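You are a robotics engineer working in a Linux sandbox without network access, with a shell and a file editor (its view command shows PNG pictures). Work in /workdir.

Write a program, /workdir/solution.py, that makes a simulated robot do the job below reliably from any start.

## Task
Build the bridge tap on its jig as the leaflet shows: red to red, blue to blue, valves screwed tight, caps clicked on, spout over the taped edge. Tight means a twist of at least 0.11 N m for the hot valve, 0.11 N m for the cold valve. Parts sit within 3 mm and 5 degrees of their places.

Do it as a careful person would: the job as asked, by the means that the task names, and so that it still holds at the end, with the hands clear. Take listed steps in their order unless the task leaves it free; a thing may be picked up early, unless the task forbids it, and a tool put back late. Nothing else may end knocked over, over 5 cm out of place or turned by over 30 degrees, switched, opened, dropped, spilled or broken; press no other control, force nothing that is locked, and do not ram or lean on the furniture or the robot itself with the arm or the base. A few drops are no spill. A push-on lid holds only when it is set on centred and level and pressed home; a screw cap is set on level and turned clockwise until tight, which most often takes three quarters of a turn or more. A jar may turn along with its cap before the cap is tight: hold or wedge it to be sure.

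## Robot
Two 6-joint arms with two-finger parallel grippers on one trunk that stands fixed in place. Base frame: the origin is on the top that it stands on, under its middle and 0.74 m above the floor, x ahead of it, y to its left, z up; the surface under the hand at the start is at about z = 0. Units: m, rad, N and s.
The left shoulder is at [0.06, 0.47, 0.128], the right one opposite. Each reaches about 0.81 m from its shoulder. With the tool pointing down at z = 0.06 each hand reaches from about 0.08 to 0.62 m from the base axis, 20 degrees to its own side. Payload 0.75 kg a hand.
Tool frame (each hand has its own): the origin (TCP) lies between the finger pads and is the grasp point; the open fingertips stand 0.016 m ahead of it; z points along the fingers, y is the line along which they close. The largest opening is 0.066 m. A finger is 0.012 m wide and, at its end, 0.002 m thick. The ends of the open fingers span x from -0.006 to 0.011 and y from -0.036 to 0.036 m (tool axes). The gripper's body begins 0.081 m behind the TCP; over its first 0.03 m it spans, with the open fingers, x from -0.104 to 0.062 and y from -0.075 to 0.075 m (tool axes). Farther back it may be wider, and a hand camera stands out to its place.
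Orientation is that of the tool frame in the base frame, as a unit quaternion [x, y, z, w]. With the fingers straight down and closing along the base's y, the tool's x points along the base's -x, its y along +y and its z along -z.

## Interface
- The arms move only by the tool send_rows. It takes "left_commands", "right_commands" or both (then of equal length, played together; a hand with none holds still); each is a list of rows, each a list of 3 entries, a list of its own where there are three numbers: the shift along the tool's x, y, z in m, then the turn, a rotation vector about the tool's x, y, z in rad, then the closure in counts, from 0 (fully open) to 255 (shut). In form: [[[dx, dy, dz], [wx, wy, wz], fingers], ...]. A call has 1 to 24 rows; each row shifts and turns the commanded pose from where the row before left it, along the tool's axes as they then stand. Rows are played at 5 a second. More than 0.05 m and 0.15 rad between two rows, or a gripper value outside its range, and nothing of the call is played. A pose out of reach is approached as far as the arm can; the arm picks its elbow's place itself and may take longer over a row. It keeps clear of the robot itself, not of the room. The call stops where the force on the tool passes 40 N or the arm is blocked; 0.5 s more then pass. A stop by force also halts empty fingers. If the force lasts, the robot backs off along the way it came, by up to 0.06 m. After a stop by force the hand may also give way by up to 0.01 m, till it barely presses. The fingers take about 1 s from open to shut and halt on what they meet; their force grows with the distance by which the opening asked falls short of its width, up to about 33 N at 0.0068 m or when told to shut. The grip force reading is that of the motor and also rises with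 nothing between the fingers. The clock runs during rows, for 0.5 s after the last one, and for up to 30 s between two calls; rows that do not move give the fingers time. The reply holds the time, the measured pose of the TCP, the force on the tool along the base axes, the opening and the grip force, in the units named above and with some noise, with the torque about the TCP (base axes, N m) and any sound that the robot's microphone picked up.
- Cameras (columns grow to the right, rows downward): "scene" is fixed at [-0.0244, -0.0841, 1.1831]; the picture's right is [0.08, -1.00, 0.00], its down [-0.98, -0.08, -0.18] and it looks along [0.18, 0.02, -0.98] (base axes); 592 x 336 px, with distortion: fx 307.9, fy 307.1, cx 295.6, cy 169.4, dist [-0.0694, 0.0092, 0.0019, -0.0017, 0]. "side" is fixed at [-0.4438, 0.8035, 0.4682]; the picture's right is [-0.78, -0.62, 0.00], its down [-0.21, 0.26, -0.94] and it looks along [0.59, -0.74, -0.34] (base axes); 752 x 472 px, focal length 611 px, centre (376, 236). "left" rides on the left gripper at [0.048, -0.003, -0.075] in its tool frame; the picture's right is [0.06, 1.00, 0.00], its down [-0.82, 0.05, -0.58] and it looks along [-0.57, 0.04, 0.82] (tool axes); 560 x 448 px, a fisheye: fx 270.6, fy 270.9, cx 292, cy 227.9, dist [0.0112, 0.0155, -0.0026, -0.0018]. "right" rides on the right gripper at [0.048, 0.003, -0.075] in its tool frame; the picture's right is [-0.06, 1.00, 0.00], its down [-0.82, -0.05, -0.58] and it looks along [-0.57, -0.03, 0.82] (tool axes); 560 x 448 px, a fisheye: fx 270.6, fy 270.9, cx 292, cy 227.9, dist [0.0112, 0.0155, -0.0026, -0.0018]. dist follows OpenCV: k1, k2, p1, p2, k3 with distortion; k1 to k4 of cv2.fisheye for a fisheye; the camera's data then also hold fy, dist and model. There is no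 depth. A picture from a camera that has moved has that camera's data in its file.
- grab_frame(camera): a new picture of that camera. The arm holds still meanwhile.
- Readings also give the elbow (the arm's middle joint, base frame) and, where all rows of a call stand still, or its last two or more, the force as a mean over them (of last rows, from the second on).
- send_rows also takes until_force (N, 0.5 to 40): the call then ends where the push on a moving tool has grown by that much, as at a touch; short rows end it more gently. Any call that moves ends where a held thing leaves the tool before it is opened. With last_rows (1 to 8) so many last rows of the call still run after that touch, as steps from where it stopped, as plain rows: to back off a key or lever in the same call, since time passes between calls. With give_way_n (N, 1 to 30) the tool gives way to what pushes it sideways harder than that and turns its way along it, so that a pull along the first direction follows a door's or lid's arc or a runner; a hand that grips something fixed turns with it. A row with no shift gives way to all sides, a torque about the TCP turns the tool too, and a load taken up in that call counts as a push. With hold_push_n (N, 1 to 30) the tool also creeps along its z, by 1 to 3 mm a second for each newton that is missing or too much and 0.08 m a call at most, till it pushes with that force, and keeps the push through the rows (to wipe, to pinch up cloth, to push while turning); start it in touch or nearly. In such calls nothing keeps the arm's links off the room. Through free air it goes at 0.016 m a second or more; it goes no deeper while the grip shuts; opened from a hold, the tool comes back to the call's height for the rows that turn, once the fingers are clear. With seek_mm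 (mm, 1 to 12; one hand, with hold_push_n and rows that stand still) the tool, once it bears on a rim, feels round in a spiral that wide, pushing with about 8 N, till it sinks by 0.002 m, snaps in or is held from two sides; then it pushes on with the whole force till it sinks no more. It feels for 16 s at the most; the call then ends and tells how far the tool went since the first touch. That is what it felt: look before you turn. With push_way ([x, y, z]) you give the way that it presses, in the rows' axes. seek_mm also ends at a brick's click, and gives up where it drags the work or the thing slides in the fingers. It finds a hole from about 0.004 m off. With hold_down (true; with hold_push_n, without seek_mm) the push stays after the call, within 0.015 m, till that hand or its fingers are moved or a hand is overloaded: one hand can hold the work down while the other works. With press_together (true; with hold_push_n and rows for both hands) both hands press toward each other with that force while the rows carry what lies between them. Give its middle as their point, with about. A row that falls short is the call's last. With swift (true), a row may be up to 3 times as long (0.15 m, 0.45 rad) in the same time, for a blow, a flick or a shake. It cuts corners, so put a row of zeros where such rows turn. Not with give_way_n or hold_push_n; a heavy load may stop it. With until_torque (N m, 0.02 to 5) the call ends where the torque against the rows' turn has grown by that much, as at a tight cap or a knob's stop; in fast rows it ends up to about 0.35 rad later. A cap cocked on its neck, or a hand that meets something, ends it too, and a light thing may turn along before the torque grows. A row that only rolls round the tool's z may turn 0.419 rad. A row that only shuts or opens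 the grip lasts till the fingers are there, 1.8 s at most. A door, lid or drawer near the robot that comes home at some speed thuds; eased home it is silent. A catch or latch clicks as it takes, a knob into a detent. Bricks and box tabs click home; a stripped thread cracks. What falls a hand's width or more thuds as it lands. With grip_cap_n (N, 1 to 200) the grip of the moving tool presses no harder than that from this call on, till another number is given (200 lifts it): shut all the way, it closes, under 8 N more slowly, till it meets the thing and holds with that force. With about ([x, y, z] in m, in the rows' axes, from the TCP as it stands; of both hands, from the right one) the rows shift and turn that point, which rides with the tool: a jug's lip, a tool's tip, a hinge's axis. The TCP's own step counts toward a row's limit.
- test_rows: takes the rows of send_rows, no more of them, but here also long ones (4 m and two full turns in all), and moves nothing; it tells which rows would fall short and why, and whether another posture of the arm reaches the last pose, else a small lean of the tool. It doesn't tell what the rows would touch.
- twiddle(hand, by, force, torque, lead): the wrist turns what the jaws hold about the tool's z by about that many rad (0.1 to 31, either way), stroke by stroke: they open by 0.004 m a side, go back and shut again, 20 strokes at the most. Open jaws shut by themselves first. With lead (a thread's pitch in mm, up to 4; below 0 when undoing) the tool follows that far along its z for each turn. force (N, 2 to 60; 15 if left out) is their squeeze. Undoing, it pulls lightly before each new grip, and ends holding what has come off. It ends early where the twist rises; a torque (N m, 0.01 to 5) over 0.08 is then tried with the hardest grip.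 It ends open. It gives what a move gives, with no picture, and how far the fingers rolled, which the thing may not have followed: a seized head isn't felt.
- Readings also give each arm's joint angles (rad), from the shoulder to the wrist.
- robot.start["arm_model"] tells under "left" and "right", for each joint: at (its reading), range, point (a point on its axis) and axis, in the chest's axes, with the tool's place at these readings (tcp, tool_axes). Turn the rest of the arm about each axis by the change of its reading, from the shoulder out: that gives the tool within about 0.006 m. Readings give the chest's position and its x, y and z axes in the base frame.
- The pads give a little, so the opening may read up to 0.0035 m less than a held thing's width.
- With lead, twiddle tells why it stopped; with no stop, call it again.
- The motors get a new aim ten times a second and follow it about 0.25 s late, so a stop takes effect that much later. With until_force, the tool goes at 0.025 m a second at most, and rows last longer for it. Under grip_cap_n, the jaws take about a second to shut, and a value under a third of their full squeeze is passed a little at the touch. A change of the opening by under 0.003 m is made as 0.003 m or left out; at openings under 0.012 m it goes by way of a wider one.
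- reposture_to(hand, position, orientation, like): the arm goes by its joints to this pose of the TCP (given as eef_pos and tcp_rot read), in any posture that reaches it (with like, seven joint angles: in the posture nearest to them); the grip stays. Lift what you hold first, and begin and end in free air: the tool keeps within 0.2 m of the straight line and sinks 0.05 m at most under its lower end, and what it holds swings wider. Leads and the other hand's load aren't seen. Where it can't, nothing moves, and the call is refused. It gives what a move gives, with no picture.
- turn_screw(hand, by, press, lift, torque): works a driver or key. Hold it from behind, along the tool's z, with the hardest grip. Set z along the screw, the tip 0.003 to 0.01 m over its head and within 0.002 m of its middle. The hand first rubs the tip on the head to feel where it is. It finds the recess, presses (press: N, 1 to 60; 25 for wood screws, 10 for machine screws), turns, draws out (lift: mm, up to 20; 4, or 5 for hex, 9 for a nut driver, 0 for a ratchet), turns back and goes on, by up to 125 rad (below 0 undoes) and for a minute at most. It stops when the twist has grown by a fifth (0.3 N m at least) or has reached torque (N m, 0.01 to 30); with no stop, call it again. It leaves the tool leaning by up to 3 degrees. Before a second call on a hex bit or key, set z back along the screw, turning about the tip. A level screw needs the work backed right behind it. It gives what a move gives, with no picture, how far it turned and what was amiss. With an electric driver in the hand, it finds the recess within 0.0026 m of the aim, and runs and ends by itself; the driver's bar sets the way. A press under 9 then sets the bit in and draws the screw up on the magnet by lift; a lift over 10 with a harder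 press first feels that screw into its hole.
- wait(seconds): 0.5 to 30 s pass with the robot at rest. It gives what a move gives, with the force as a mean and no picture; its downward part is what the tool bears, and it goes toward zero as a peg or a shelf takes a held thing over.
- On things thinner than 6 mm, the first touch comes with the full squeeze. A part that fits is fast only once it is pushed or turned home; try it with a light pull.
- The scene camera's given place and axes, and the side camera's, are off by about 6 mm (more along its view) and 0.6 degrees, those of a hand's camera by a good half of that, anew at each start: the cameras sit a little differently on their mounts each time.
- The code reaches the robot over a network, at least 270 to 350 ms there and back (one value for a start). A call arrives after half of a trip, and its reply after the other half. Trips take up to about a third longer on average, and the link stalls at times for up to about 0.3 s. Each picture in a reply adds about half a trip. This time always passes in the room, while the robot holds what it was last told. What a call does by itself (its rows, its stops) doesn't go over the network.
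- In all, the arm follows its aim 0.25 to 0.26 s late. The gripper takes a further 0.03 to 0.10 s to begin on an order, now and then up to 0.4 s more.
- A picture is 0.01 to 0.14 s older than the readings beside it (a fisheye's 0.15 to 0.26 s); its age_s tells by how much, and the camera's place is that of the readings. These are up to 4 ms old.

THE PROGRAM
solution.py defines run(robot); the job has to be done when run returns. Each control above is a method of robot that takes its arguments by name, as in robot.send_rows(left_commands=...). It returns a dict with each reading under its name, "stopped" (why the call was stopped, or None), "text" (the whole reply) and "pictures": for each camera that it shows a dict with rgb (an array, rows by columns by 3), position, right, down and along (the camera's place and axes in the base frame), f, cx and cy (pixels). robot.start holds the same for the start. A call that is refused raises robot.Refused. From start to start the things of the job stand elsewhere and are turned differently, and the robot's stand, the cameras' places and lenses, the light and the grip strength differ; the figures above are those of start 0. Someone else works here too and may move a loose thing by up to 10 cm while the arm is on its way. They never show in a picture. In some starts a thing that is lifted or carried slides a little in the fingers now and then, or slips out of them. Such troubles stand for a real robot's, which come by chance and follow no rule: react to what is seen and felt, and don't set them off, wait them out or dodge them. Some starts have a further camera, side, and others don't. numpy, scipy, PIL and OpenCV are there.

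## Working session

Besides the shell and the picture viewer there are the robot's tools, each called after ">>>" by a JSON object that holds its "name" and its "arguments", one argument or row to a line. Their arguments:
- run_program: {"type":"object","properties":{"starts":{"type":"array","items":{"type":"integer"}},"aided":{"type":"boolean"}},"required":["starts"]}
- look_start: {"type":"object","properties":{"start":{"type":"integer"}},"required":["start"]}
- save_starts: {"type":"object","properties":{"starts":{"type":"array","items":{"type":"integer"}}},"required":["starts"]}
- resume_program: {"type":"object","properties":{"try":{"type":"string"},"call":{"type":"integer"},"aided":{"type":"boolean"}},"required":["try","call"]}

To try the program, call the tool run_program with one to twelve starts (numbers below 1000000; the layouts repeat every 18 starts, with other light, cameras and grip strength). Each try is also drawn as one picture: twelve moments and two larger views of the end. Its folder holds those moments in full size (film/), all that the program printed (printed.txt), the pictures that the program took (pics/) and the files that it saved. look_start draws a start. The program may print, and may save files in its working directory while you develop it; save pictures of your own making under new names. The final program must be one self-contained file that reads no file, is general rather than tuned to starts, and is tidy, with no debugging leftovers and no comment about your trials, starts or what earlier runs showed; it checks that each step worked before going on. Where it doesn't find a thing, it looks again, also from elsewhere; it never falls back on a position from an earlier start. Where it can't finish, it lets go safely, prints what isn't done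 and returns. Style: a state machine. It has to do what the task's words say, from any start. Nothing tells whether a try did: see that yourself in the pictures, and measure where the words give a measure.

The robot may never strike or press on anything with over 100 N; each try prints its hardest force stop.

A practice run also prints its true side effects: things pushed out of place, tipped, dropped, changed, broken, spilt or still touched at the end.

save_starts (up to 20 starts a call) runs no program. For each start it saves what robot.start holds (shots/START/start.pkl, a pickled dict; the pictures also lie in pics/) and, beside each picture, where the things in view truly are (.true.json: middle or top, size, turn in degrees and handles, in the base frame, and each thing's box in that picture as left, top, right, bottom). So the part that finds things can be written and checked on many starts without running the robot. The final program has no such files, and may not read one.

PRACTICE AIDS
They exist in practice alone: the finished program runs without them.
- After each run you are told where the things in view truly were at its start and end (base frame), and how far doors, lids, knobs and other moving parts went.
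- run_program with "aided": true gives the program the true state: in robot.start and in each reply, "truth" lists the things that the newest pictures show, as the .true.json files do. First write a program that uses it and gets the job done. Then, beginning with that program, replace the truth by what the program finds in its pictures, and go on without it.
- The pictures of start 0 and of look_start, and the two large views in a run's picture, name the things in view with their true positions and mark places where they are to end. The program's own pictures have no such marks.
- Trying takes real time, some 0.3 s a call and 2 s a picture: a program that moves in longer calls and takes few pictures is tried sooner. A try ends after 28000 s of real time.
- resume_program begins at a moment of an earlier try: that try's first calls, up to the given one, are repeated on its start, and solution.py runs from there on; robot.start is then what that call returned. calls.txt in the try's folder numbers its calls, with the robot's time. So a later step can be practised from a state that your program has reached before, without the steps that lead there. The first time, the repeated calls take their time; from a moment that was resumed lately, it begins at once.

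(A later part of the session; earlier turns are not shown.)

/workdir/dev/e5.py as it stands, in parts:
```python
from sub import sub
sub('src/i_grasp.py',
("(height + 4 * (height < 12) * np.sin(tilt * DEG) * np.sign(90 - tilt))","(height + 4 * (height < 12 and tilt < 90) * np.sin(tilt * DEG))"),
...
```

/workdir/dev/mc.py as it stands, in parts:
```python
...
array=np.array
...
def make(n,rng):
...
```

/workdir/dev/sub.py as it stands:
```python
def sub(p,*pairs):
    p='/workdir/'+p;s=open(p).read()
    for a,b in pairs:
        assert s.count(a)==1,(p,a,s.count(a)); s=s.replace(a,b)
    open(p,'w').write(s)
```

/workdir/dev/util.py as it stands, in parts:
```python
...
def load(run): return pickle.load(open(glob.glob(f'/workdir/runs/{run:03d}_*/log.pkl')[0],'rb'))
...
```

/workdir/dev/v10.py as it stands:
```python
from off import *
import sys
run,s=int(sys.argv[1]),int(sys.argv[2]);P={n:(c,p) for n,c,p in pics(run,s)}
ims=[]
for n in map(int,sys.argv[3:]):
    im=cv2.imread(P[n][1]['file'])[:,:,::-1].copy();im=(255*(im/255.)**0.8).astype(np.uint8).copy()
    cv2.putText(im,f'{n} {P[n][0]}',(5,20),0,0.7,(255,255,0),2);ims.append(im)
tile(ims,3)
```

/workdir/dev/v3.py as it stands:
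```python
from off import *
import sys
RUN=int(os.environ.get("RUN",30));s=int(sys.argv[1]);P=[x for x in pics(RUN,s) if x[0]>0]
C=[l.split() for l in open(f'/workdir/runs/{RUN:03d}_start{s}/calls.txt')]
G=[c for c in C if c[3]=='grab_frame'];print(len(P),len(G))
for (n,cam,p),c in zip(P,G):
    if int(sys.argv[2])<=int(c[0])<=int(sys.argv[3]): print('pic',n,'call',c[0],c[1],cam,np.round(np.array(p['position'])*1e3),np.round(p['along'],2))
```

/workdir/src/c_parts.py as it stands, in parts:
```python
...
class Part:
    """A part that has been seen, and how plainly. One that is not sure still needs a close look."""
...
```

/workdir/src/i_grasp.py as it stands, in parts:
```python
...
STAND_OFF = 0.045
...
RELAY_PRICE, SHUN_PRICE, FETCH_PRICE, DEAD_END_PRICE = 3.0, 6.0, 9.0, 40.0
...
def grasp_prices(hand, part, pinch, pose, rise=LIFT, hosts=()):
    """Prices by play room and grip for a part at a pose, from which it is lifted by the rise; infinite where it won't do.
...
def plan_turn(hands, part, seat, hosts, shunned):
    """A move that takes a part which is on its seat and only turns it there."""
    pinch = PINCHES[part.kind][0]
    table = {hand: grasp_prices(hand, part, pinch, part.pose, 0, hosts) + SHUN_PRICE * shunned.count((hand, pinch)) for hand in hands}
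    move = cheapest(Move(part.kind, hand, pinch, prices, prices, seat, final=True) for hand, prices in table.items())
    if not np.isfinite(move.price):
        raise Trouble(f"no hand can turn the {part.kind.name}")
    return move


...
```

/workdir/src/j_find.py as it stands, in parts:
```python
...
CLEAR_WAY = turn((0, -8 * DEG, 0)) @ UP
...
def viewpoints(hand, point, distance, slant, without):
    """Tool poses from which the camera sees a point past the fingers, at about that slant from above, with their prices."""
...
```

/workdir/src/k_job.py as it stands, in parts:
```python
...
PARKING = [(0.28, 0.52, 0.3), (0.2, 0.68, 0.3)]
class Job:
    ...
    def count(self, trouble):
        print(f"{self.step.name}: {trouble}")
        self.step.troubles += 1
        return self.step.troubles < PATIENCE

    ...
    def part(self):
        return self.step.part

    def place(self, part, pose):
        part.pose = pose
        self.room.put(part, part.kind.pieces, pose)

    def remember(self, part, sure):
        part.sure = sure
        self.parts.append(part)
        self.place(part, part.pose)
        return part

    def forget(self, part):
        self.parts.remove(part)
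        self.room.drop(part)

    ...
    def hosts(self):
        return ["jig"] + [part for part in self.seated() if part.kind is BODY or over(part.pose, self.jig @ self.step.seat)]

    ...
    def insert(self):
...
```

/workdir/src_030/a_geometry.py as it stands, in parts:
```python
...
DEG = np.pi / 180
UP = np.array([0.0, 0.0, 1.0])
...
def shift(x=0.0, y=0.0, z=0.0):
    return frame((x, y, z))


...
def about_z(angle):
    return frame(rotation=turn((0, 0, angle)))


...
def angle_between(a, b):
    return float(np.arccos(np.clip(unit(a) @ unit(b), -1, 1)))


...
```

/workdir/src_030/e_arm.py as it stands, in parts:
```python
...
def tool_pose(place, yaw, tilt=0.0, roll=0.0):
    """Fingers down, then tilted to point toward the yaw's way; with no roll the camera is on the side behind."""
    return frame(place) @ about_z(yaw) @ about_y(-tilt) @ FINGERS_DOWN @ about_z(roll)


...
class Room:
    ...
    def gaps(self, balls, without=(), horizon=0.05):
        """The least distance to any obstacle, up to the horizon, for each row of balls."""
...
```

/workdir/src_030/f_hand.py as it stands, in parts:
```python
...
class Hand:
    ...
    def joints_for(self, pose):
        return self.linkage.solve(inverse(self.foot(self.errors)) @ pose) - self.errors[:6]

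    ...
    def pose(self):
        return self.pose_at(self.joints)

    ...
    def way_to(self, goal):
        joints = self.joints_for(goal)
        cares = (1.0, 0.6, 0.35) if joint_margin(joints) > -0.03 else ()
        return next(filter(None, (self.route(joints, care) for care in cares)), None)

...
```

```bash
cd /workdir && cat runs/032_start127/trace.txt | cut -c1-200; cat dev/show.py | head -30; cat /tmp/sc?.txt | wc -l;  grep BAD /tmp/sc?.txt
```

```text
[3 t=1437] check:cross handle (red)
  #4 fit assembly 0.64 n=697 sur=1.6 d=[-0.7  1.  -0.5] r=[ 0.2 -0.1 -0.1]
  #4 fit cross handle 0.46 n=157 sur=1.0 d=[-0.1 -0.2 -0.7] r=[-0.  -0.7  8.6]
  #4 fit cross handle 0.45 n=159 sur=2.2 d=[ 0.1  0.2 -7.8] r=[ 0.3 -0.3  9.6]
  #4 fit cross handle 0.29 n=176 sur=0.9 d=[ 0.1  0.1 -3. ] r=[-0.1 -0.4  2.7]
  #4 fit cross handle 0.25 n=191 sur=2.2 d=[-0.9  0.9 -0.8] r=[-1.4 -2.2 -1.5]
  CHECK seen [-0.1 -0.2 -0.7 -0.  -0.7  8.6] revisit
[5 t=1444] check:cross handle (red)
  #6 fit assembly 0.56 n=996 sur=0.7 d=[-0.2 -0.6  0.3] r=[-0. -0. -0.]
  #6 fit cross handle 0.51 n=153 sur=1.2 d=[-0.2 -0.2 -0.1] r=[0.2 1.5 7.8]
  #6 fit cross handle 0.54 n=162 sur=2.1 d=[-0.4 -0.1 -6.8] r=[-0.1  1.4  7.8]
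  #6 fit cross handle 0.29 n=183 sur=1.3 d=[-0.2  0.  -3.7] r=[0.  0.4 8.5]
  #6 fit cross handle 0.21 n=186 sur=2.7 d=[-0.4 -0.6 -5. ] r=[  2.2  -0.7 -18.9]
  TROUBLE the part does not sit right
  CHECK seen [-0.2 -0.2 -0.1  0.2  1.5  7.8] square
[6 t=1444] square:cross handle (red)
  #9 fit assembly 0.67 n=606 sur=0.5 d=[-0.3 -0.3  0.3] r=[-0.  0. -0.]
  settle 0x [-0.6 -0.2  1.3] [-0.6 -0.2  1.3] [0.  0.1 0.1]
  settle 5x [ 0.9  0.3 -3.3] [-0.2 -0.2  2.3] [0.1 0.3 0. ]
  #18 fit cross handle 0.42 n=101 sur=1.0 d=[ 0.9 -0.5 -2. ] r=[-0.3  0.   0.6]
  settle 1x [ 0.6 -1.1  0. ] [ 0.1 -0.6  0.1] [ 0.6 -0.5  0.3]
[19 t=1467] release:cross handle (red)
  foot-seat [ 0.1 -0.6 -0.3] lean 0.8
[23 t=1473] check:cross handle (red)
  #24 fit assembly 0.68 n=512 sur=0.9 d=[-0.1 -0.7  0.2] r=[-0.   0.1 -0.1]
  #24 fit cross handle 0.45 n=144 sur=1.2 d=[ 0.4 -0.2 -0.6] r=[1.2 1.5 0.1]
  #24 fit cross handle 0.44 n=144 sur=1.7 d=[ 0.2 -0.  -6.5] r=[0.7 0.7 0.1]
  #24 fit cross handle 0.29 n=176 sur=0.9 d=[-0.1 -0.1 -3.5] r=[-0.4  0.1 -0.5]
  #24 fit cross handle 0.21 n=180 sur=2.4 d=[-1.2 -0.8 -1.5] r=[ 0.4 -2.2 -1.4]
  CHECK seen [ 0.4 -0.2 -0.6  1.2  1.5  0.1] tick_off
[27 t=1486] check:cross handle (blue)
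  #28 fit assembly 0.70 n=700 sur=1.0 d=[-0.1  0.1  0.3] r=[0.1 0.1 0.1]
  #28 fit cross handle 0.53 n=150 sur=1.0 d=[-0.   0.4 -1.9] r=[-1.3 -0.  -0.1]
  #28 fit cross handle 0.51 n=150 sur=1.8 d=[ 0.1  0.1 -7. ] r=[-0.1  0.4 -0.3]
  #28 fit cross handle 0.39 n=176 sur=1.3 d=[ 0.3 -0.  -2.7] r=[ 0.1  0.3 -9.6]
  #28 fit cross handle 0.39 n=175 sur=2.5 d=[ 0.5 -0.2 -8.4] r=[ 0.4  0.7 -9.5]
  CHECK seen [-0.   0.4 -1.9 -1.3 -0.  -0.1] tick_off
[30 t=1494] check:spout
  #31 fit assembly 0.62 n=913 sur=1.0 d=[ 0.1 -0.6 -0.2] r=[ 0.   0.1 -0.1]
  #31 fit spout 0.69 n=233 sur=1.3 d=[ 0.2  0.1 -4.4] r=[-0.3 -1.2  0.5]
  #31 fit spout 0.69 n=234 sur=2.8 d=[  0.2   0.1 -11. ] r=[-0.2 -1.3  0.6]
  #31 fit spout 0.45 n=252 sur=1.5 d=[ 0.2 -0.  -3.6] r=[-1.5 -1.   6.8]
  #31 fit spout 0.43 n=252 sur=2.4 d=[ 0.1  0.1 -8.5] r=[-1.1 -1.1  7.3]
  #31 fit spout 0.36 n=248 sur=2.0 d=[-0.   0.2 -4.4] r=[-2.  -0.7 12.5]
  CHECK seen [-0.2 -0.1 -4.4  0.3  1.2  0.5] tick_off
import sys; sys.path.insert(0,'/workdir/dev')
from lib import *
KN={k.name:k for k in PINCHES}
def show(run,s,ns,k=2,full=False,cols=4):
    L=loadrun(run,s)['log'];ims=[]
    for e in L:
        if e['n'] in ns and e['kind']=='pic':
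            v=V(e);items=[(KN[f['name']].shape,f['pose']) for f in e['fits'] if f['name'] in KN][:1]
            im=v.rgb.copy() if full or not items else overlay(v,items,k,pad=45)
            im=np.ascontiguousarray(im);cv2.putText(im,f"{s}#{e['n']}",(3,14),0,0.5,(255,255,0),1);ims.append(im)
    return ims
if __name__=='__main__':
    run=int(sys.argv[1]);ims=[];full='full' in sys.argv;cols=next((int(a[1:]) for a in sys.argv if a[0]=='c'),4);k=next((float(a[1:]) for a in sys.argv if a[0]=='k'),2)
    for a in sys.argv[2:]:
        if ':' in a:
            s,ns=a.split(':');ims+=show(run,int(s),[int(n) for n in ns.split(',')],k,full)
    tile(ims,cols)
81
```

```bash
cd /workdir && python3 - <<'EOF'
import sys;sys.path.insert(0,'/workdir/dev')
from sub import sub
sub('src/i_grasp.py',('''    table = {hand: grasp_prices(hand, part, pinch, part.pose, 0, hosts) + SHUN_PRICE * shunned.count((hand, pinch)) for hand in hands}
''','''    table = {hand: grasp_prices(hand, part, pinch, part.pose, 0, hosts) + SHUN_PRICE * shunned.count((hand, pinch))
             for hand in hands}
'''))
EOF
cd dev; cat > mc2.py <<'EOF'
from mc import *
for n in range(18):
    rng=np.random.default_rng(n);job=make(n,rng);out=[]
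    for p in list(job.parts): job.forget(p)
    for st in job.steps: st.done=True;st.part=job.remember(Part(st.kind,job.jig@st.seat,st.colour),True)
    for h,sg in zip(job.hands,(1,-1)): h.joints=h.joints_for(tool_pose(np.array(PARKING[0])*[1,sg,1],0))
    for st in job.steps[7:9]:
        job.step=st;st.done=False
        vp=[sorted([x for h in job.hands for x in viewpoints(h,st.part.middle,0.187,s*DEG,['table',st.part,*job.hosts()])],key=lambda x:x[0])[0] for s in (15,40)]
        out.append('views '+' '.join('%s%.1f/%.0f'%(h.side[0],p,angle_between(T[:3,:3]@CLEAR_WAY,-UP)/DEG) for p,h,T in vp))
        for yaw in (-8,8,30):
            job.place(st.part,job.jig@st.seat@about_z(yaw*DEG))
            try:
                m=plan_turn(job.hands,st.part,job.jig@st.seat,job.hosts(),[]);w=m.hand.way_to(st.part.pose@m.grip@shift(z=-STAND_OFF))
                g=m.hand.gaps(m.hand.joints_for(job.jig@st.seat@m.grip)[None],m.opening,without=[st.part,*job.hosts()])[0]
                out.append('%s%.0f t%.0f g%.0f%s'%(m.hand.side[0],m.price,angle_between(m.grip[:3,2],-UP)/DEG,g*1e3,'' if w else ' NOWAY'))
            except Trouble: out.append('FAIL')
        st.done=True;job.place(st.part,job.jig@st.seat)
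    print(n,' | '.join(out),flush=True)
EOF
OMP_NUM_THREADS=1 python3 mc2.py
```

```text
0 views l0.5/22 l0.5/38 | l0 t10 g27 | l0 t10 g27 | l1 t10 g39 | views r0.6/22 r0.6/38 | r0 t10 g27 | r0 t10 g27 | r2 t20 g34
1 views l0.6/22 l0.6/38 | l0 t10 g27 | l1 t10 g27 | l1 t10 g39 | views r0.5/22 r0.5/38 | r0 t10 g27 | r0 t10 g27 | r2 t20 g34
2 views l0.6/22 l0.5/38 | l0 t10 g27 | l0 t10 g27 | l1 t10 g39 | views r0.6/22 r0.5/38 | r0 t10 g27 | r0 t10 g27 | r2 t10 g32
3 views l0.5/12 l0.4/38 | l0 t10 g27 | l0 t10 g27 | l1 t10 g39 | views r0.7/22 r0.6/38 | r1 t10 g27 | r0 t10 g27 | r2 t20 g34
4 views l0.5/12 l0.5/38 | l0 t10 g27 | l0 t10 g27 | l1 t10 g39 | views r0.6/22 r0.6/38 | r0 t10 g27 | r0 t10 g27 | r2 t20 g34
5 views l0.6/22 l0.5/38 | l0 t10 g27 | l0 t10 g27 | l1 t10 g39 | views r0.6/22 r0.5/38 | r0 t10 g27 | r0 t10 g27 | r2 t20 g34
6 views l0.5/22 l0.5/38 | l0 t10 g27 | l0 t10 g27 | l1 t10 g39 | views r0.6/22 r0.6/38 | r0 t10 g27 | r0 t10 g27 | r2 t20 g34
7 views l0.6/22 l0.6/38 | l0 t10 g27 | l1 t10 g27 | l1 t10 g39 | views r0.5/22 r0.4/38 | r0 t10 g27 | r0 t10 g27 | r2 t10 g32
8 views l0.6/22 l0.5/38 | l0 t10 g27 | l0 t10 g27 | l1 t10 g39 | views r0.6/22 r0.5/38 | r0 t10 g27 | r0 t10 g27 | r2 t20 g34
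9 views l0.6/22 l0.5/38 | l0 t10 g27 | l0 t10 g27 | l1 t10 g39 | views r0.6/22 r0.5/38 | r0 t10 g27 | r0 t10 g27 | r2 t20 g34
10 views l0.5/12 l0.5/38 | l0 t10 g27 | l0 t10 g27 | l1 t10 g39 | views r0.6/22 r0.6/38 | r0 t10 g27 | r0 t10 g27 | r2 t20 g34
11 views l0.6/22 l0.5/38 | l0 t10 g27 | l0 t10 g27 | l1 t10 g39 | views r0.6/22 r0.5/38 | r0 t10 g27 | r0 t10 g27 | r2 t20 g34
12 views l0.6/22 l0.5/38 | l0 t10 g27 | l0 t10 g27 | l1 t10 g39 | views r0.6/22 r0.5/38 | r0 t10 g27 | r0 t10 g27 | r2 t20 g34
13 views l0.6/22 l0.5/38 | l0 t10 g27 | l0 t10 g27 | l1 t10 g39 | views r0.6/22 r0.5/38 | r0 t10 g27 | r0 t10 g27 | r2 t10 g32
14 views l0.5/22 l0.4/38 | l0 t10 g27 | l0 t10 g27 | l1 t10 g39 | views r0.7/22 r0.6/38 | r1 t10 g27 | r1 t10 g27 | r2 t20 g34
15 views l0.6/22 l0.5/38 | l0 t10 g27 | l0 t10 g27 | l1 t10 g39 | views r0.6/22 r0.5/38 | r0 t10 g27 | r0 t10 g27 | r2 t20 g34
16 views l0.6/22 l0.5/38 | l0 t10 g27 | l0 t10 g27 | l1 t10 g39 | views r0.6/22 r0.5/38 | r0 t10 g27 | r0 t10 g27 | r2 t10 g32
17 views l0.6/22 l0.5/38 | l0 t10 g27 | l0 t10 g27 | l1 t10 g39 | views r0.6/22 r0.5/38 | r0 t10 g27 | r0 t10 g27 | r2 t20 g34
```

```bash
cd /workdir && ls runs/030_start137; cat runs/030_start137/printed.txt; grep -v "send_rows$\|grab_frame$" runs/030_start137/calls.txt | head; cd dev; OMP_NUM_THREADS=1 python3 v3.py 137 0 900 | awk '{printf "%s/%s %s %s %s%s%s%s; ", $2,$4,$5,substr($6,1,1),$7,$8,$9,$10} NR%4==0{print ""}' | cut -c1-220
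```

```text
calls.txt
film
film.png
pics
printed.txt
solution.py
97/   ; 4/3 5.9 s [59.80.1130.]; 7/5 24.0 l [281.162.320.][; 9/7 28.4 l [307.177.322.][; 
12/9 32.0 l [217.47.325.][; 14/11 36.1 l [214.29.233.][; 17/13 40.4 l [332.109.232.][; 19/15 44.2 l [368.146.242.][-0.33; 
22/17 47.8 l [383.167.324.][-0.28; 24/19 52.5 l [209.183.334.][; 29/22 63.4 r [287.-164.320.]; 31/24 67.9 r [309.-174.320.]; 
34/26 71.6 r [221.-44.319.][; 36/28 75.7 r [215.-27.232.][; 39/30 80.0 r [333.-107.227.]; 41/32 84.0 r [368.-146.238.]; 
44/34 87.8 r [383.-166.325.]; 46/36 92.5 r [212.-183.330.]; 51/39 101.1 l [305.500.338.][; 54/41 104.9 l [357.401.309.][; 
58/44 115.5 l [126.-142.301.]; 64/48 130.9 r [312.-468.311.]; 69/52 142.4 l [24.264.314.]; 76/57 157.6 r [496.-112.304.]; 
78/59 163.0 r [567.-431.307.]; 83/63 173.4 l [263.485.316.][; 87/66 180.4 r [130.-364.312.]; 92/70 194.5 l [614.339.308.][-0.45; 
94/72 199.1 l [461.80.298.][-0.3; 99/76 211.2 l [209.363.151.][; 108/84 227.7 l [324.116.204.][; 112/87 231.6 l [325.115.178.][; 
117/92 239.9 l [324.115.131.][; 123/97 245.9 l [327.111.178.][; 126/100 251.6 l [415.106.120.][; 135/108 266.4 l [304.-27.180.][; 
142/114 275.1 l [304.-28.150.][; 149/120 285.0 l [302.-24.102.][; 154/125 291.4 l [296.-12.145.][; 159/129 301.9 l [376.477.179.][; 
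169/138 319.8 l [289.48.242.][; 175/144 333.8 l [289.47.192.][; 178/146 336.7 l [289.48.192.][; 183/151 343.1 l [280.59.245.][; 
189/156 357.1 r [225.-499.108.]; 203/169 391.8 r [289.68.252.][; 213/178 404.7 r [292.67.230.][; 215/180 407.6 r [291.67.228.][; 
221/186 415.4 r [262.61.248.][; 228/192 435.8 l [315.128.283.][; 273/234 511.0 l [310.131.294.][; 280/240 531.0 r [184.36.115.][; 
290/250 552.1 r [151.12.110.][-0.51; 304/263 584.8 l [70.116.131.]; 318/276 610.6 l [294.-8.215.][; 321/279 615.1 l [293.-9.192.][; 
323/281 618.2 l [294.-9.188.][; 329/286 624.7 l [280.13.227.][; 335/292 641.4 r [314.-127.286.]; 374/329 706.9 r [310.-128.291.]; 
379/334 721.9 l [201.258.131.][; 387/341 735.9 l [298.133.302.][; 391/345 742.0 l [298.132.272.][; 396/350 750.1 l [297.132.233.][; 
401/355 756.3 l [291.138.283.][; 407/360 774.1 r [140.-67.123.][; 415/368 789.6 r [311.-143.298.]; 421/374 798.5 r [309.-141.266.]; 
427/379 806.9 r [310.-141.228.]; 432/384 813.6 r [304.-149.276.]; 435/387 820.5 r [204.-223.144.]; 444/396 838.1 r [136.-31.121.][; 
457/408 866.5 l [121.49.126.][; 466/417 883.0 l [298.134.302.][; 470/421 889.6 l [298.131.270.][; 475/425 896.3 l [297.130.255.][; 
480/430 902.7 l [290.135.305.][; 485/435 918.6 r [314.-350.136.]; 493/443 935.1 r [310.-120.305.]; 499/448 943.0 r [308.-123.274.]; 
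503/452 949.8 r [308.-124.257.]; 509/458 957.6 r [307.-124.307.]; 513/462 968.2 r [1.-193.98.]; 521/470 985.5 r [302.21.264.][; 
526/474 991.5 r [298.20.245.][; 537/485 1012.7 r [120.-132.132.]; 547/495 1030.7 r [313.-142.291.]; 554/502 1041.5 r [310.-141.267.]; 
567/514 1070.3 l [166.105.126.][; 575/522 1086.4 l [310.54.278.][; 580/527 1094.5 l [309.53.250.][; 586/532 1102.9 l [308.53.217.][; 
591/537 1109.5 l [304.61.270.][; 596/542 1123.5 r [504.-440.182.]; 605/551 1141.1 r [360.-40.322.][-0.12; 613/559 1153.5 r [355.-44.302.][-0.13; 
618/563 1160.8 r [355.-46.276.][-0.12; 626/571 1177.5 r [243.-233.450.]; 
```

```bash
cd /workdir && awk '{printf "%s:%.1f%s ", $1, $2-p, ($4=="grab_frame"?"g":""); p=$2}' runs/030_start137/calls.txt | fold -w 200 | tail -9; cat > solution.py <<'EOF'
def run(robot):
    print([line for line in robot.start["text"].split("\n") if "stop" in line], robot.start.get("stopped"))
EOF
```

```text
:7.6 357:1.2 358:4.7 359:4.1 360:0.2g 361:1.9 362:1.6 363:2.0 364:1.4 365:1.4 366:2.1 367:4.8 368:0.3g 369:2.5 370:1.5 371:1.4 372:1.4 373:1.8 374:0.3g 375:2.4 376:1.8 377:1.7 378:2.2 379:0.3g 380:1.3
 381:1.6 382:1.7 383:1.8 384:0.3g 385:2.1 386:4.5 387:0.3g 388:2.1 389:1.4 390:1.4 391:1.8 392:1.4 393:1.4 394:2.1 395:5.7 396:0.3g 397:2.5 398:1.9 399:1.0 400:1.3 401:1.6 402:2.0 403:4.4 404:3.8 405:
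1.2 406:4.4 407:4.0 408:0.3g 409:1.9 410:1.6 411:1.4 412:2.0 413:1.5 414:1.4 415:2.0 416:4.4 417:0.3g 418:3.1 419:1.4 420:1.8 421:0.3g 422:2.6 423:1.6 424:2.2 425:0.3g 426:1.5 427:1.2 428:1.6 429:1.8 
430:0.3g 431:6.1 432:1.0 433:4.5 434:4.1 435:0.2g 436:2.1 437:1.8 438:1.7 439:1.6 440:2.0 441:3.8 442:3.2 443:0.3g 444:2.8 445:1.4 446:2.0 447:1.5 448:0.2g 449:2.7 450:1.6 451:2.2 452:0.3g 453:1.9 454
:1.0 455:1.2 456:1.6 457:1.8 458:0.3g 459:2.8 460:3.9 461:3.6 462:0.3g 463:2.0 464:1.8 465:1.7 466:1.4 467:2.0 468:4.3 469:3.8 470:0.3g 471:2.4 472:1.5 473:1.8 474:0.3g 475:2.6 476:2.2 477:2.2 478:1.0
 479:1.6 480:1.7 481:1.3 482:1.9 483:2.1 484:4.3 485:0.3g 486:2.0 487:1.4 488:1.9 489:1.4 490:1.4 491:1.4 492:1.2 493:2.0 494:5.0 495:0.3g 496:2.7 497:1.5 498:1.4 499:1.4 500:1.5 501:2.0 502:0.3g 503:
2.6 504:2.2 505:2.2 506:1.0 507:2.0 508:1.6 509:1.9 510:6.0 511:1.2 512:4.0 513:3.8 514:0.3g 515:2.0 516:1.5 517:2.0 518:1.4 519:1.2 520:2.0 521:5.7 522:0.3g 523:3.0 524:1.4 525:1.4 526:2.0 527:0.3g 5
28:2.5 529:1.8 530:1.6 531:2.2 532:0.3g 533:1.4 534:1.4 535:1.7 536:1.8 537:0.3g 538:4.5 539:3.2 540:1.0 541:5.0 542:0.3g 543:2.3 544:1.4 545:1.9 546:1.4 547:1.4 548:1.2 549:2.0 550:5.7 551:0.3g 552:3
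.2 553:1.6 554:1.4 555:1.5 556:1.4 557:1.4 558:1.6 559:0.3g 560:3.0 561:1.8 562:2.2 563:0.3g 564:1.5 565:1.7 566:1.6 567:1.8 568:1.6 569:4.2 570:4.0 571:0.3g 572:6.0 
```

>>> {"name": "resume_program", "arguments": {
  "try": "030_start137",
  "call": 470
}}

```text
start 137: the program ran to its end; ended at 986 s after 0 calls; force stops 1, the hardest at 45 N; side effects: bt red is still touched; picture: runs/033_start137/film.png
truly, at the start (base frame, m): tap body middle [0.416, 0.396, 0.061], turned -111.0 degrees; base flange middle [0.478, 0.045, 0.008], turned -19.0 degrees; valve shroud middle [0.237, 0.2, 0.012], turned 12.0 degrees; cross handle middle [0.244, -0.214, 0.008], turned -116.0 degrees; base flange middle [0.226, 0.35, 0.008], turned 146.0 degrees; valve shroud middle [0.156, 0.002, 0.012], turned -7.0 degrees; cross handle middle [0.298, -0.304, 0.008], turned -107.0 degrees; bearing ring middle [0.225, 0.07, 0.005], turned -168.0 degrees; swan-neck spout middle [0.424, -0.361, 0.116], turned -85.0 degrees; hot valve middle [0.244, -0.407, 0.01], turned -120.0 degrees; red index cap middle [0.086, -0.245, 0.007], turned 134.0 degrees; cold valve middle [0.238, -0.023, 0.01], turned -44.0 degrees; blue index cap middle [0.12, -0.061, 0.007], turned 173.0 degrees; parts board middle [0.437, -0.304, 0.025], turned -85.0 degrees
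truly, at the end (base frame, m): tap body middle [0.34, 0.0, 0.107], turned -90.0 degrees; base flange middle [0.34, -0.09, 0.038], turned -51.0 degrees; valve shroud middle [0.34, 0.09, 0.153], turned 28.0 degrees; cross handle middle [0.34, 0.09, 0.172], turned -90.0 degrees; base flange middle [0.34, 0.09, 0.038], turned 134.0 degrees; valve shroud middle [0.34, -0.09, 0.153], turned -22.0 degrees; cross handle middle [0.34, -0.09, 0.172], turned -180.0 degrees; bearing ring middle [0.225, 0.07, 0.005], turned -168.0 degrees; swan-neck spout middle [0.424, -0.361, 0.116], turned -85.0 degrees; hot valve middle [0.34, 0.09, 0.156], turned 169.0 degrees; red index cap middle [0.343, 0.091, 0.208], turned -136.0 degrees; cold valve middle [0.34, -0.09, 0.156], turned 124.0 degrees; blue index cap middle [0.12, -0.061, 0.007], turned 173.0 degrees; leaflet middle [0.66, 0.066, 0.133], turned -91.0 degrees
[] None
```

```bash
cd /workdir && awk '{printf "%s:%.1f%s ", $1, $2-p, ($4=="grab_frame"?"g":""); p=$2}' runs/030_start137/calls.txt | fold -w 200 | head -16 | tail -13; cat > solution.py <<'EOF'
def run(robot):
    print(robot.start["text"][-600:])
EOF
```

```text
3 84:0.3g 85:2.0 86:1.6 87:0.3g 88:2.1 89:1.9 90:1.7 91:2.3 92:0.3g 93:1.3 94:1.1 95:1.5 96:1.8 97:0.3g 98:2.0 99:3.4 100:0.3g 101:2.1 102:1.8 103:1.4 104:1.4 105:1.9 106:2.0 107:3.9 108:0.3g 109:2.4 
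110:1.4 111:1.4 112:1.8 113:1.5 114:0.2g 115:2.4 116:1.8 117:1.8 118:1.4 119:2.3 120:0.2g 121:1.3 122:1.4 123:1.6 124:1.8 125:0.3g 126:2.1 127:4.3 128:3.8 129:0.3g 130:2.1 131:2.0 132:1.6 133:1.2 134:
2.0 135:1.4 136:3.9 137:3.4 138:0.3g 139:2.4 140:1.5 141:1.6 142:1.6 143:6.6 144:0.3g 145:2.6 146:0.3g 147:1.4 148:1.3 149:1.6 150:1.8 151:0.3g 152:4.8 153:3.5 154:1.4 155:4.0 156:0.3g 157:2.0 158:1.8
 159:1.6 160:1.9 161:1.6 162:2.0 163:1.5 164:1.2 165:2.0 166:9.9 167:4.4 168:4.4 169:0.4g 170:2.3 171:1.6 172:1.4 173:1.4 174:1.4 175:1.4 176:1.5 177:1.6 178:0.3g 179:2.5 180:0.4g 181:1.5 182:1.2 183:
1.6 184:1.4 185:1.8 186:0.3g 187:6.3 188:5.2 189:1.2 190:3.8 191:3.6 192:0.3g 193:2.3 194:2.2 195:1.6 196:1.5 197:1.4 198:1.4 199:3.4 200:1.4 201:3.2 202:1.4 203:1.5 204:1.4 205:1.2 206:3.2 207:2.0 20
8:3.7 209:1.4 210:1.4 211:1.4 212:3.4 213:1.4 214:3.4 215:1.4 216:1.5 217:4.2 218:4.2 219:2.1 220:1.0 221:1.0 222:1.0 223:1.0 224:1.0 225:1.0 226:1.0 227:1.0 228:1.1 229:1.0 230:1.2 231:1.8 232:1.0 23
3:2.2 234:0.3g 235:6.0 236:3.5 237:1.0 238:4.7 239:4.5 240:0.3g 241:1.8 242:1.4 243:1.4 244:1.8 245:1.6 246:1.5 247:2.0 248:4.9 249:4.4 250:0.3g 251:2.6 252:1.8 253:1.0 254:1.2 255:1.4 256:1.8 257:5.3
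 258:3.8 259:1.0 260:4.5 261:4.0 262:4.0 263:0.3g 264:2.1 265:1.4 266:1.4 267:1.8 268:1.4 269:1.4 270:1.4 271:1.4 272:1.5 273:2.0 274:5.3 275:4.4 276:0.3g 277:2.6 278:1.6 279:0.3g 280:2.8 281:0.3g 282
:1.6 283:1.2 284:1.6 285:1.8 286:0.3g 287:4.4 288:3.5 289:1.0 290:3.9 291:3.6 292:0.3g 293:2.3 294:2.2 295:1.5 296:1.4 297:3.4 298:1.6 299:3.4 300:1.4 301:3.6 302:1.7 303:3.6 304:1.4 305:1.4 306:1.2 3
07:3.4 308:1.2 309:3.4 310:1.5 311:1.4 312:1.2 313:4.8 314:2.4 315:1.0 316:1.0 317:1.0 318:1.0 319:1.0 320:1.1 321:1.0 322:1.0 323:1.0 324:1.0 325:1.2 326:1.2 327:1.0 328:2.3 329:0.3g 330:4.6 331:3.4 
332:1.2 333:5.5 334:0.3g 335:2.0 336:1.8 337:1.4 338:1.4 339:2.0 340:5.1 341:0.3g 342:2.6 343:1.4 344:1.8 345:0.3g 346:2.2 347:1.8 348:1.6 349:2.2 350:0.3g 351:1.4 352:1.2 353:1.5 354:1.8 355:0.3g 356
:7.6 357:1.2 358:4.7 359:4.1 360:0.2g 361:1.9 362:1.6 363:2.0 364:1.4 365:1.4 366:2.1 367:4.8 368:0.3g 369:2.5 370:1.5 371:1.4 372:1.4 373:1.8 374:0.3g 375:2.4 376:1.8 377:1.7 378:2.2 379:0.3g 380:1.3
 381:1.6 382:1.7 383:1.8 384:0.3g 385:2.1 386:4.5 387:0.3g 388:2.1 389:1.4 390:1.4 391:1.8 392:1.4 393:1.4 394:2.1 395:5.7 396:0.3g 397:2.5 398:1.9 399:1.0 400:1.3 401:1.6 402:2.0 403:4.4 404:3.8 405:
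```

>>> {"name": "resume_program", "arguments": {
  "try": "030_start137",
  "call": 192
}}

```text
start 137: the program ran to its end; ended at 436 s after 0 calls; force stops 1, the hardest at 45 N; side effects: none; picture: runs/034_start137/film.png
truly, at the start (base frame, m): tap body middle [0.416, 0.396, 0.061], turned -111.0 degrees; base flange middle [0.478, 0.045, 0.008], turned -19.0 degrees; valve shroud middle [0.237, 0.2, 0.012], turned 12.0 degrees; cross handle middle [0.244, -0.214, 0.008], turned -116.0 degrees; base flange middle [0.226, 0.35, 0.008], turned 146.0 degrees; valve shroud middle [0.156, 0.002, 0.012], turned -7.0 degrees; cross handle middle [0.298, -0.304, 0.008], turned -107.0 degrees; bearing ring middle [0.225, 0.07, 0.005], turned -168.0 degrees; swan-neck spout middle [0.424, -0.361, 0.116], turned -85.0 degrees; hot valve middle [0.244, -0.407, 0.01], turned -120.0 degrees; red index cap middle [0.086, -0.245, 0.007], turned 134.0 degrees; cold valve middle [0.238, -0.023, 0.01], turned -44.0 degrees; blue index cap middle [0.12, -0.061, 0.007], turned 173.0 degrees; parts board middle [0.437, -0.304, 0.025], turned -85.0 degrees
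truly, at the end (base frame, m): tap body middle [0.34, 0.0, 0.107], turned -90.0 degrees; base flange middle [0.34, -0.09, 0.038], turned -34.0 degrees; valve shroud middle [0.237, 0.2, 0.012], turned 12.0 degrees; cross handle middle [0.244, -0.214, 0.008], turned -116.0 degrees; base flange middle [0.34, 0.09, 0.038], turned 134.0 degrees; valve shroud middle [0.156, 0.002, 0.012], turned -7.0 degrees; cross handle middle [0.298, -0.304, 0.008], turned -107.0 degrees; bearing ring middle [0.225, 0.07, 0.005], turned -168.0 degrees; swan-neck spout middle [0.424, -0.361, 0.116], turned -85.0 degrees; hot valve middle [0.34, 0.09, 0.162], turned -134.0 degrees; red index cap middle [0.086, -0.245, 0.007], turned 134.0 degrees; cold valve middle [0.238, -0.023, 0.01], turned -44.0 degrees; blue index cap middle [0.12, -0.061, 0.007], turned 173.0 degrees; leaflet middle [0.66, 0.066, 0.133], turned -91.0 degrees; parts board middle [0.437, -0.304, 0.025], turned -85.0 degrees
taken
```

```bash
cd /workdir && cat > solution.py <<'EOF'
def run(robot):
    print(robot.start["stopped"], [l for l in robot.start["text"].split("\n") if not l.startswith(("right_", "chest", "left_j", "left_e"))])
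EOF
```

```text
(no output)
```

>>> {"name": "resume_program", "arguments": {
  "try": "030_start137",
  "call": 143
}}

```text
start 137: the program ran to its end; ended at 334 s after 0 calls; force stops 0; side effects: bt body is still touched; picture: runs/035_start137/film.png
truly, at the start (base frame, m): tap body middle [0.416, 0.396, 0.061], turned -111.0 degrees; base flange middle [0.478, 0.045, 0.008], turned -19.0 degrees; valve shroud middle [0.237, 0.2, 0.012], turned 12.0 degrees; cross handle middle [0.244, -0.214, 0.008], turned -116.0 degrees; base flange middle [0.226, 0.35, 0.008], turned 146.0 degrees; valve shroud middle [0.156, 0.002, 0.012], turned -7.0 degrees; cross handle middle [0.298, -0.304, 0.008], turned -107.0 degrees; bearing ring middle [0.225, 0.07, 0.005], turned -168.0 degrees; swan-neck spout middle [0.424, -0.361, 0.116], turned -85.0 degrees; hot valve middle [0.244, -0.407, 0.01], turned -120.0 degrees; red index cap middle [0.086, -0.245, 0.007], turned 134.0 degrees; cold valve middle [0.238, -0.023, 0.01], turned -44.0 degrees; blue index cap middle [0.12, -0.061, 0.007], turned 173.0 degrees; parts board middle [0.437, -0.304, 0.025], turned -85.0 degrees
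truly, at the end (base frame, m): tap body middle [0.34, 0.0, 0.107], turned -90.0 degrees; base flange middle [0.34, -0.09, 0.038], turned -34.0 degrees; valve shroud middle [0.237, 0.2, 0.012], turned 12.0 degrees; cross handle middle [0.244, -0.214, 0.008], turned -116.0 degrees; base flange middle [0.34, 0.09, 0.038], turned 134.0 degrees; valve shroud middle [0.156, 0.002, 0.012], turned -7.0 degrees; cross handle middle [0.298, -0.304, 0.008], turned -107.0 degrees; bearing ring middle [0.225, 0.07, 0.005], turned -168.0 degrees; swan-neck spout middle [0.424, -0.361, 0.116], turned -85.0 degrees; hot valve middle [0.244, -0.407, 0.01], turned -120.0 degrees; red index cap middle [0.086, -0.245, 0.007], turned 134.0 degrees; cold valve middle [0.238, -0.023, 0.01], turned -44.0 degrees; blue index cap middle [0.12, -0.061, 0.007], turned 173.0 degrees; leaflet middle [0.66, 0.066, 0.133], turned -91.0 degrees; parts board middle [0.437, -0.304, 0.025], turned -85.0 degrees
stopped in row 7 (left hand): it sank and bears again, or is held from two sides; the commanded pose is now the measured one ['time: 333.5', 'left_tcp_rot: [0.356, 0.924, -0.065, 0.126]', 'left_contact_force: [0.5, -1.7, 3.0]', 'left_mean force: [-1.04, 1.88, 0.4]', 'left_wrist_torque: [0.29, -0.09, 0.1]', 'left_grip_width: 0.0304', 'left_gripper_force: 30.7', "left joints allow a turn about the tool's z of: [3.316, -2.618]", 'the left tool went since the first touch: [-0.0004, 0.0006, -0.0308]', 'stopped in row 7 (left hand): it sank and bears again, or is held from two sides; the commanded pose is now the measured one']
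```

>>> {"name": "resume_program", "arguments": {
  "try": "030_start137",
  "call": 165
}}

```text
start 137: the program ran to its end; ended at 373 s after 0 calls; force stops 1, the hardest at 45 N; side effects: bt hot is still touched; picture: runs/036_start137/film.png
truly, at the start (base frame, m): tap body middle [0.416, 0.396, 0.061], turned -111.0 degrees; base flange middle [0.478, 0.045, 0.008], turned -19.0 degrees; valve shroud middle [0.237, 0.2, 0.012], turned 12.0 degrees; cross handle middle [0.244, -0.214, 0.008], turned -116.0 degrees; base flange middle [0.226, 0.35, 0.008], turned 146.0 degrees; valve shroud middle [0.156, 0.002, 0.012], turned -7.0 degrees; cross handle middle [0.298, -0.304, 0.008], turned -107.0 degrees; bearing ring middle [0.225, 0.07, 0.005], turned -168.0 degrees; swan-neck spout middle [0.424, -0.361, 0.116], turned -85.0 degrees; hot valve middle [0.244, -0.407, 0.01], turned -120.0 degrees; red index cap middle [0.086, -0.245, 0.007], turned 134.0 degrees; cold valve middle [0.238, -0.023, 0.01], turned -44.0 degrees; blue index cap middle [0.12, -0.061, 0.007], turned 173.0 degrees; parts board middle [0.437, -0.304, 0.025], turned -85.0 degrees
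truly, at the end (base frame, m): tap body middle [0.34, 0.0, 0.107], turned -90.0 degrees; base flange middle [0.34, -0.09, 0.038], turned -34.0 degrees; valve shroud middle [0.237, 0.2, 0.012], turned 12.0 degrees; cross handle middle [0.244, -0.214, 0.008], turned -116.0 degrees; base flange middle [0.34, 0.09, 0.038], turned 134.0 degrees; valve shroud middle [0.156, 0.002, 0.012], turned -7.0 degrees; cross handle middle [0.298, -0.304, 0.008], turned -107.0 degrees; bearing ring middle [0.225, 0.07, 0.005], turned -168.0 degrees; swan-neck spout middle [0.424, -0.361, 0.116], turned -85.0 degrees; hot valve middle [0.242, -0.407, 0.05], turned 151.0 degrees; red index cap middle [0.086, -0.245, 0.007], turned 134.0 degrees; cold valve middle [0.238, -0.023, 0.01], turned -44.0 degrees; blue index cap middle [0.12, -0.061, 0.007], turned 173.0 degrees; parts board middle [0.437, -0.304, 0.025], turned -85.0 degrees
None ['time: 372.7', 'left_tcp_rot: [-0.002, 1.0, -0.031, 0.002]', 'left_contact_force: [-0.4, 0.3, -0.1]', 'left_wrist_torque: [-0.03, 0.0, 0.0]', 'left_grip_width: 0.0464', 'left_gripper_force: 0.0', "right joints allow a turn about the tool's z of: [4.538, -1.571]", 'stops so far: 1, the hardest at 45 N']
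```

```bash
cd /workdir/dev && OMP_NUM_THREADS=1 python3 v10.py 30 137 183 189 203 213 215 221
```

```text
(no output)
```

View /workdir/my/a.png

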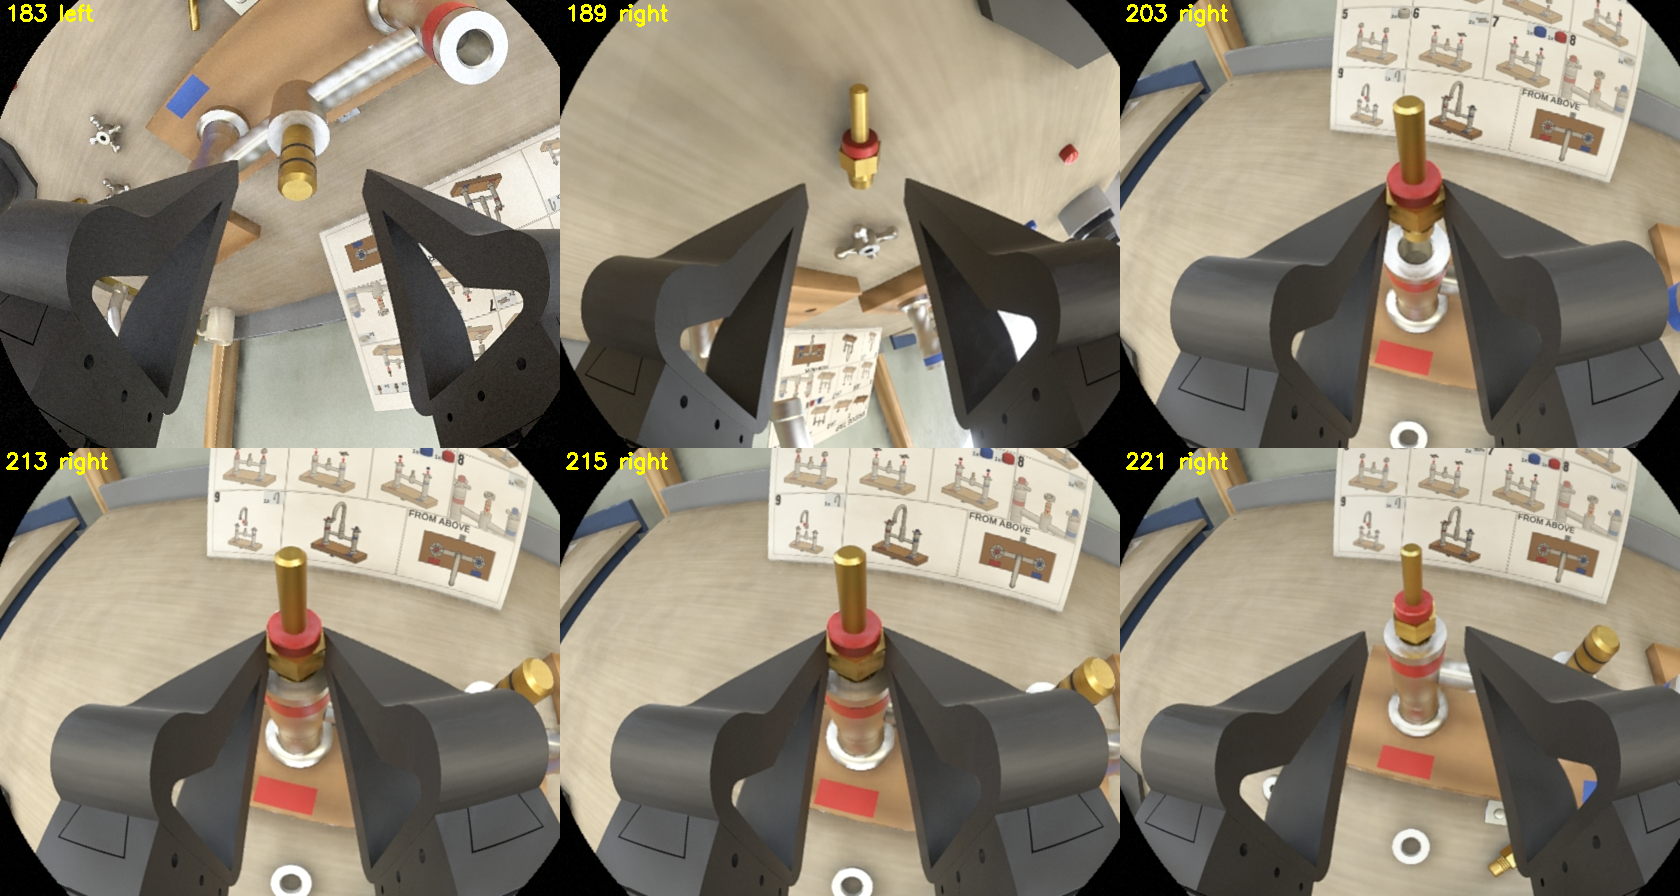

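```bash
cd /workdir && cat > solution.py <<'EOF'
def run(robot):
    print([l for l in robot.start["text"].split("\n") if not l.startswith(("left_", "chest"))])
EOF
```

```text
(no output)
```

>>> {"name": "resume_program", "arguments": {
  "try": "030_start137",
  "call": 160
}}

```text
start 137: the program ran to its end; ended at 364 s after 0 calls; force stops 0; side effects: none; picture: runs/037_start137/film.png
truly, at the start (base frame, m): tap body middle [0.416, 0.396, 0.061], turned -111.0 degrees; base flange middle [0.478, 0.045, 0.008], turned -19.0 degrees; valve shroud middle [0.237, 0.2, 0.012], turned 12.0 degrees; cross handle middle [0.244, -0.214, 0.008], turned -116.0 degrees; base flange middle [0.226, 0.35, 0.008], turned 146.0 degrees; valve shroud middle [0.156, 0.002, 0.012], turned -7.0 degrees; cross handle middle [0.298, -0.304, 0.008], turned -107.0 degrees; bearing ring middle [0.225, 0.07, 0.005], turned -168.0 degrees; swan-neck spout middle [0.424, -0.361, 0.116], turned -85.0 degrees; hot valve middle [0.244, -0.407, 0.01], turned -120.0 degrees; red index cap middle [0.086, -0.245, 0.007], turned 134.0 degrees; cold valve middle [0.238, -0.023, 0.01], turned -44.0 degrees; blue index cap middle [0.12, -0.061, 0.007], turned 173.0 degrees; parts board middle [0.437, -0.304, 0.025], turned -85.0 degrees
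truly, at the end (base frame, m): tap body middle [0.34, 0.0, 0.107], turned -90.0 degrees; base flange middle [0.34, -0.09, 0.038], turned -34.0 degrees; valve shroud middle [0.237, 0.2, 0.012], turned 12.0 degrees; cross handle middle [0.244, -0.214, 0.008], turned -116.0 degrees; base flange middle [0.34, 0.09, 0.038], turned 134.0 degrees; valve shroud middle [0.156, 0.002, 0.012], turned -7.0 degrees; cross handle middle [0.298, -0.304, 0.008], turned -107.0 degrees; bearing ring middle [0.225, 0.07, 0.005], turned -168.0 degrees; swan-neck spout middle [0.424, -0.361, 0.116], turned -85.0 degrees; hot valve middle [0.244, -0.407, 0.01], turned -120.0 degrees; red index cap middle [0.086, -0.245, 0.007], turned 134.0 degrees; cold valve middle [0.238, -0.023, 0.01], turned -44.0 degrees; blue index cap middle [0.12, -0.061, 0.007], turned 173.0 degrees; parts board middle [0.437, -0.304, 0.025], turned -85.0 degrees
['time: 364.4', 'right_eef_pos: [0.2531, -0.4019, 0.0246]', 'right_tcp_rot: [-0.441, 0.859, 0.23, 0.122]', 'right_contact_force: [-5.3, -10.0, 27.7]', 'right_wrist_torque: [-0.45, -0.24, -0.11]', 'right_grip_width: 0.0348', 'right_gripper_force: 0.0', 'right_joint angles: [-0.168, -0.166, 0.0, 2.642, 0.696, 0.885, -1.625]', 'right_elbow: [0.069, -0.472, 0.434]', "right joints allow a turn about the tool's z of: [3.142, -1.396]"]
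```

```bash
cd /workdir/dev && cat > w1.py <<'EOF'
from util import *
import glob,re,collections,numpy as np
D=collections.defaultdict(list);big=[]
for d in sorted(glob.glob('/workdir/runs/0[12]*/log.pkl')):
    run,s=map(int,re.findall(r'(\d+)_start(\d+)',d)[0])
    if run<15: continue
    try: L=pickle.load(open(d,'rb'))['log']
    except Exception as e: print(d,e);continue
    for e in L:
        if e['kind']!='send_rows': continue
        h='left' if 'left_commands' in e['kw'] else 'right';F=np.array(e['r'][h+'_contact_force']);st=e['tag'].split(':')[0]
        if 'hold_push_n' in e['kw']: st+='*'
        D[st].append([np.linalg.norm(F),F[2]])
        if np.linalg.norm(F)>24 and st[-1]!='*': big.append((run,s,e['n'],e['tag'],F.tolist(),e['r']['stopped']))
for k,v in D.items():
    v=np.array(v);print(k,len(v),'|F|',np.percentile(v[:,0],[50,90,99,100]).round(),'Fz',np.percentile(v[:,1],[1,50,90,99,100]).round())
print(len(big))
for b in big[:70]: print(*b)
EOF
OMP_NUM_THREADS=1 python3 w1.py | cut -c1-150
```

```text
overview 116 |F| [4. 6. 7. 7.] Fz [-3.  2.  3.  4.  4.]
calibrate 678 |F| [4. 6. 8. 9.] Fz [-4. -0.  2.  3.  4.]
examine 326 |F| [ 3.  6.  9. 11.] Fz [-4. -0.  2.  3.  4.]
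search 2182 |F| [ 4.  6.  9. 11.] Fz [-4. -0.  2.  3.  6.]
approach 2209 |F| [ 3.  5.  8. 11.] Fz [-3.  1.  2.  3.  4.]
grasp 4157 |F| [ 2.  5.  9. 19.] Fz [-7.  0.  2.  7. 17.]
bring 719 |F| [ 4.  8. 10. 12.] Fz [-8. -2.  1.  3.  3.]
align 2177 |F| [ 3.  7. 10. 14.] Fz [-7. -0.  2.  4. 12.]
enter 718 |F| [ 4. 10. 19. 22.] Fz [-8.  0.  8. 19. 22.]
insert 1843 |F| [ 3.  7. 10. 23.] Fz [-6. -0.  2.  8. 10.]
insert* 676 |F| [ 7. 20. 31. 32.] Fz [-3.  6. 19. 31. 32.]
set_down 673 |F| [ 2.  7. 11. 13.] Fz [-6. -1.  1. 10. 12.]
screw 3070 |F| [ 2.  5.  8. 12.] Fz [-3.  0.  2.  5.  9.]
recover 117 |F| [ 3.  8. 16. 23.] Fz [-10.  -2.   0.   2.   2.]
revisit 99 |F| [ 3.  6. 11. 11.] Fz [-4. -1.  3.  4.  4.]
finish 52 |F| [4. 5. 6. 8.] Fz [-3.  2.  3.  3.  4.]
enter* 35 |F| [ 4. 17. 20. 21.] Fz [-3.  2. 13. 16. 17.]
withdraw 83 |F| [ 4.  8. 10. 10.] Fz [-5. -2. -0.  1.  1.]
give_up 8 |F| [ 3.  8. 10. 10.] Fz [-7. -2. -0.  1.  1.]
click 62 |F| [ 3.  7. 15. 16.] Fz [-3.  0.  2. 14. 15.]
click* 17 |F| [21. 33. 34. 34.] Fz [-1. 20. 33. 34. 34.]
photo 35 |F| [3. 4. 5. 5.] Fz [-2.  0.  2.  2.  2.]
put_back 70 |F| [4. 8. 9. 9.] Fz [-7. -1.  1.  2.  3.]
put_back* 26 |F| [ 4.  7.  9. 10.] Fz [-5.  0.  7.  9.  9.]
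release 770 |F| [ 3.  7. 12. 22.] Fz [-6. -1.  2.  7.  9.]
0
```

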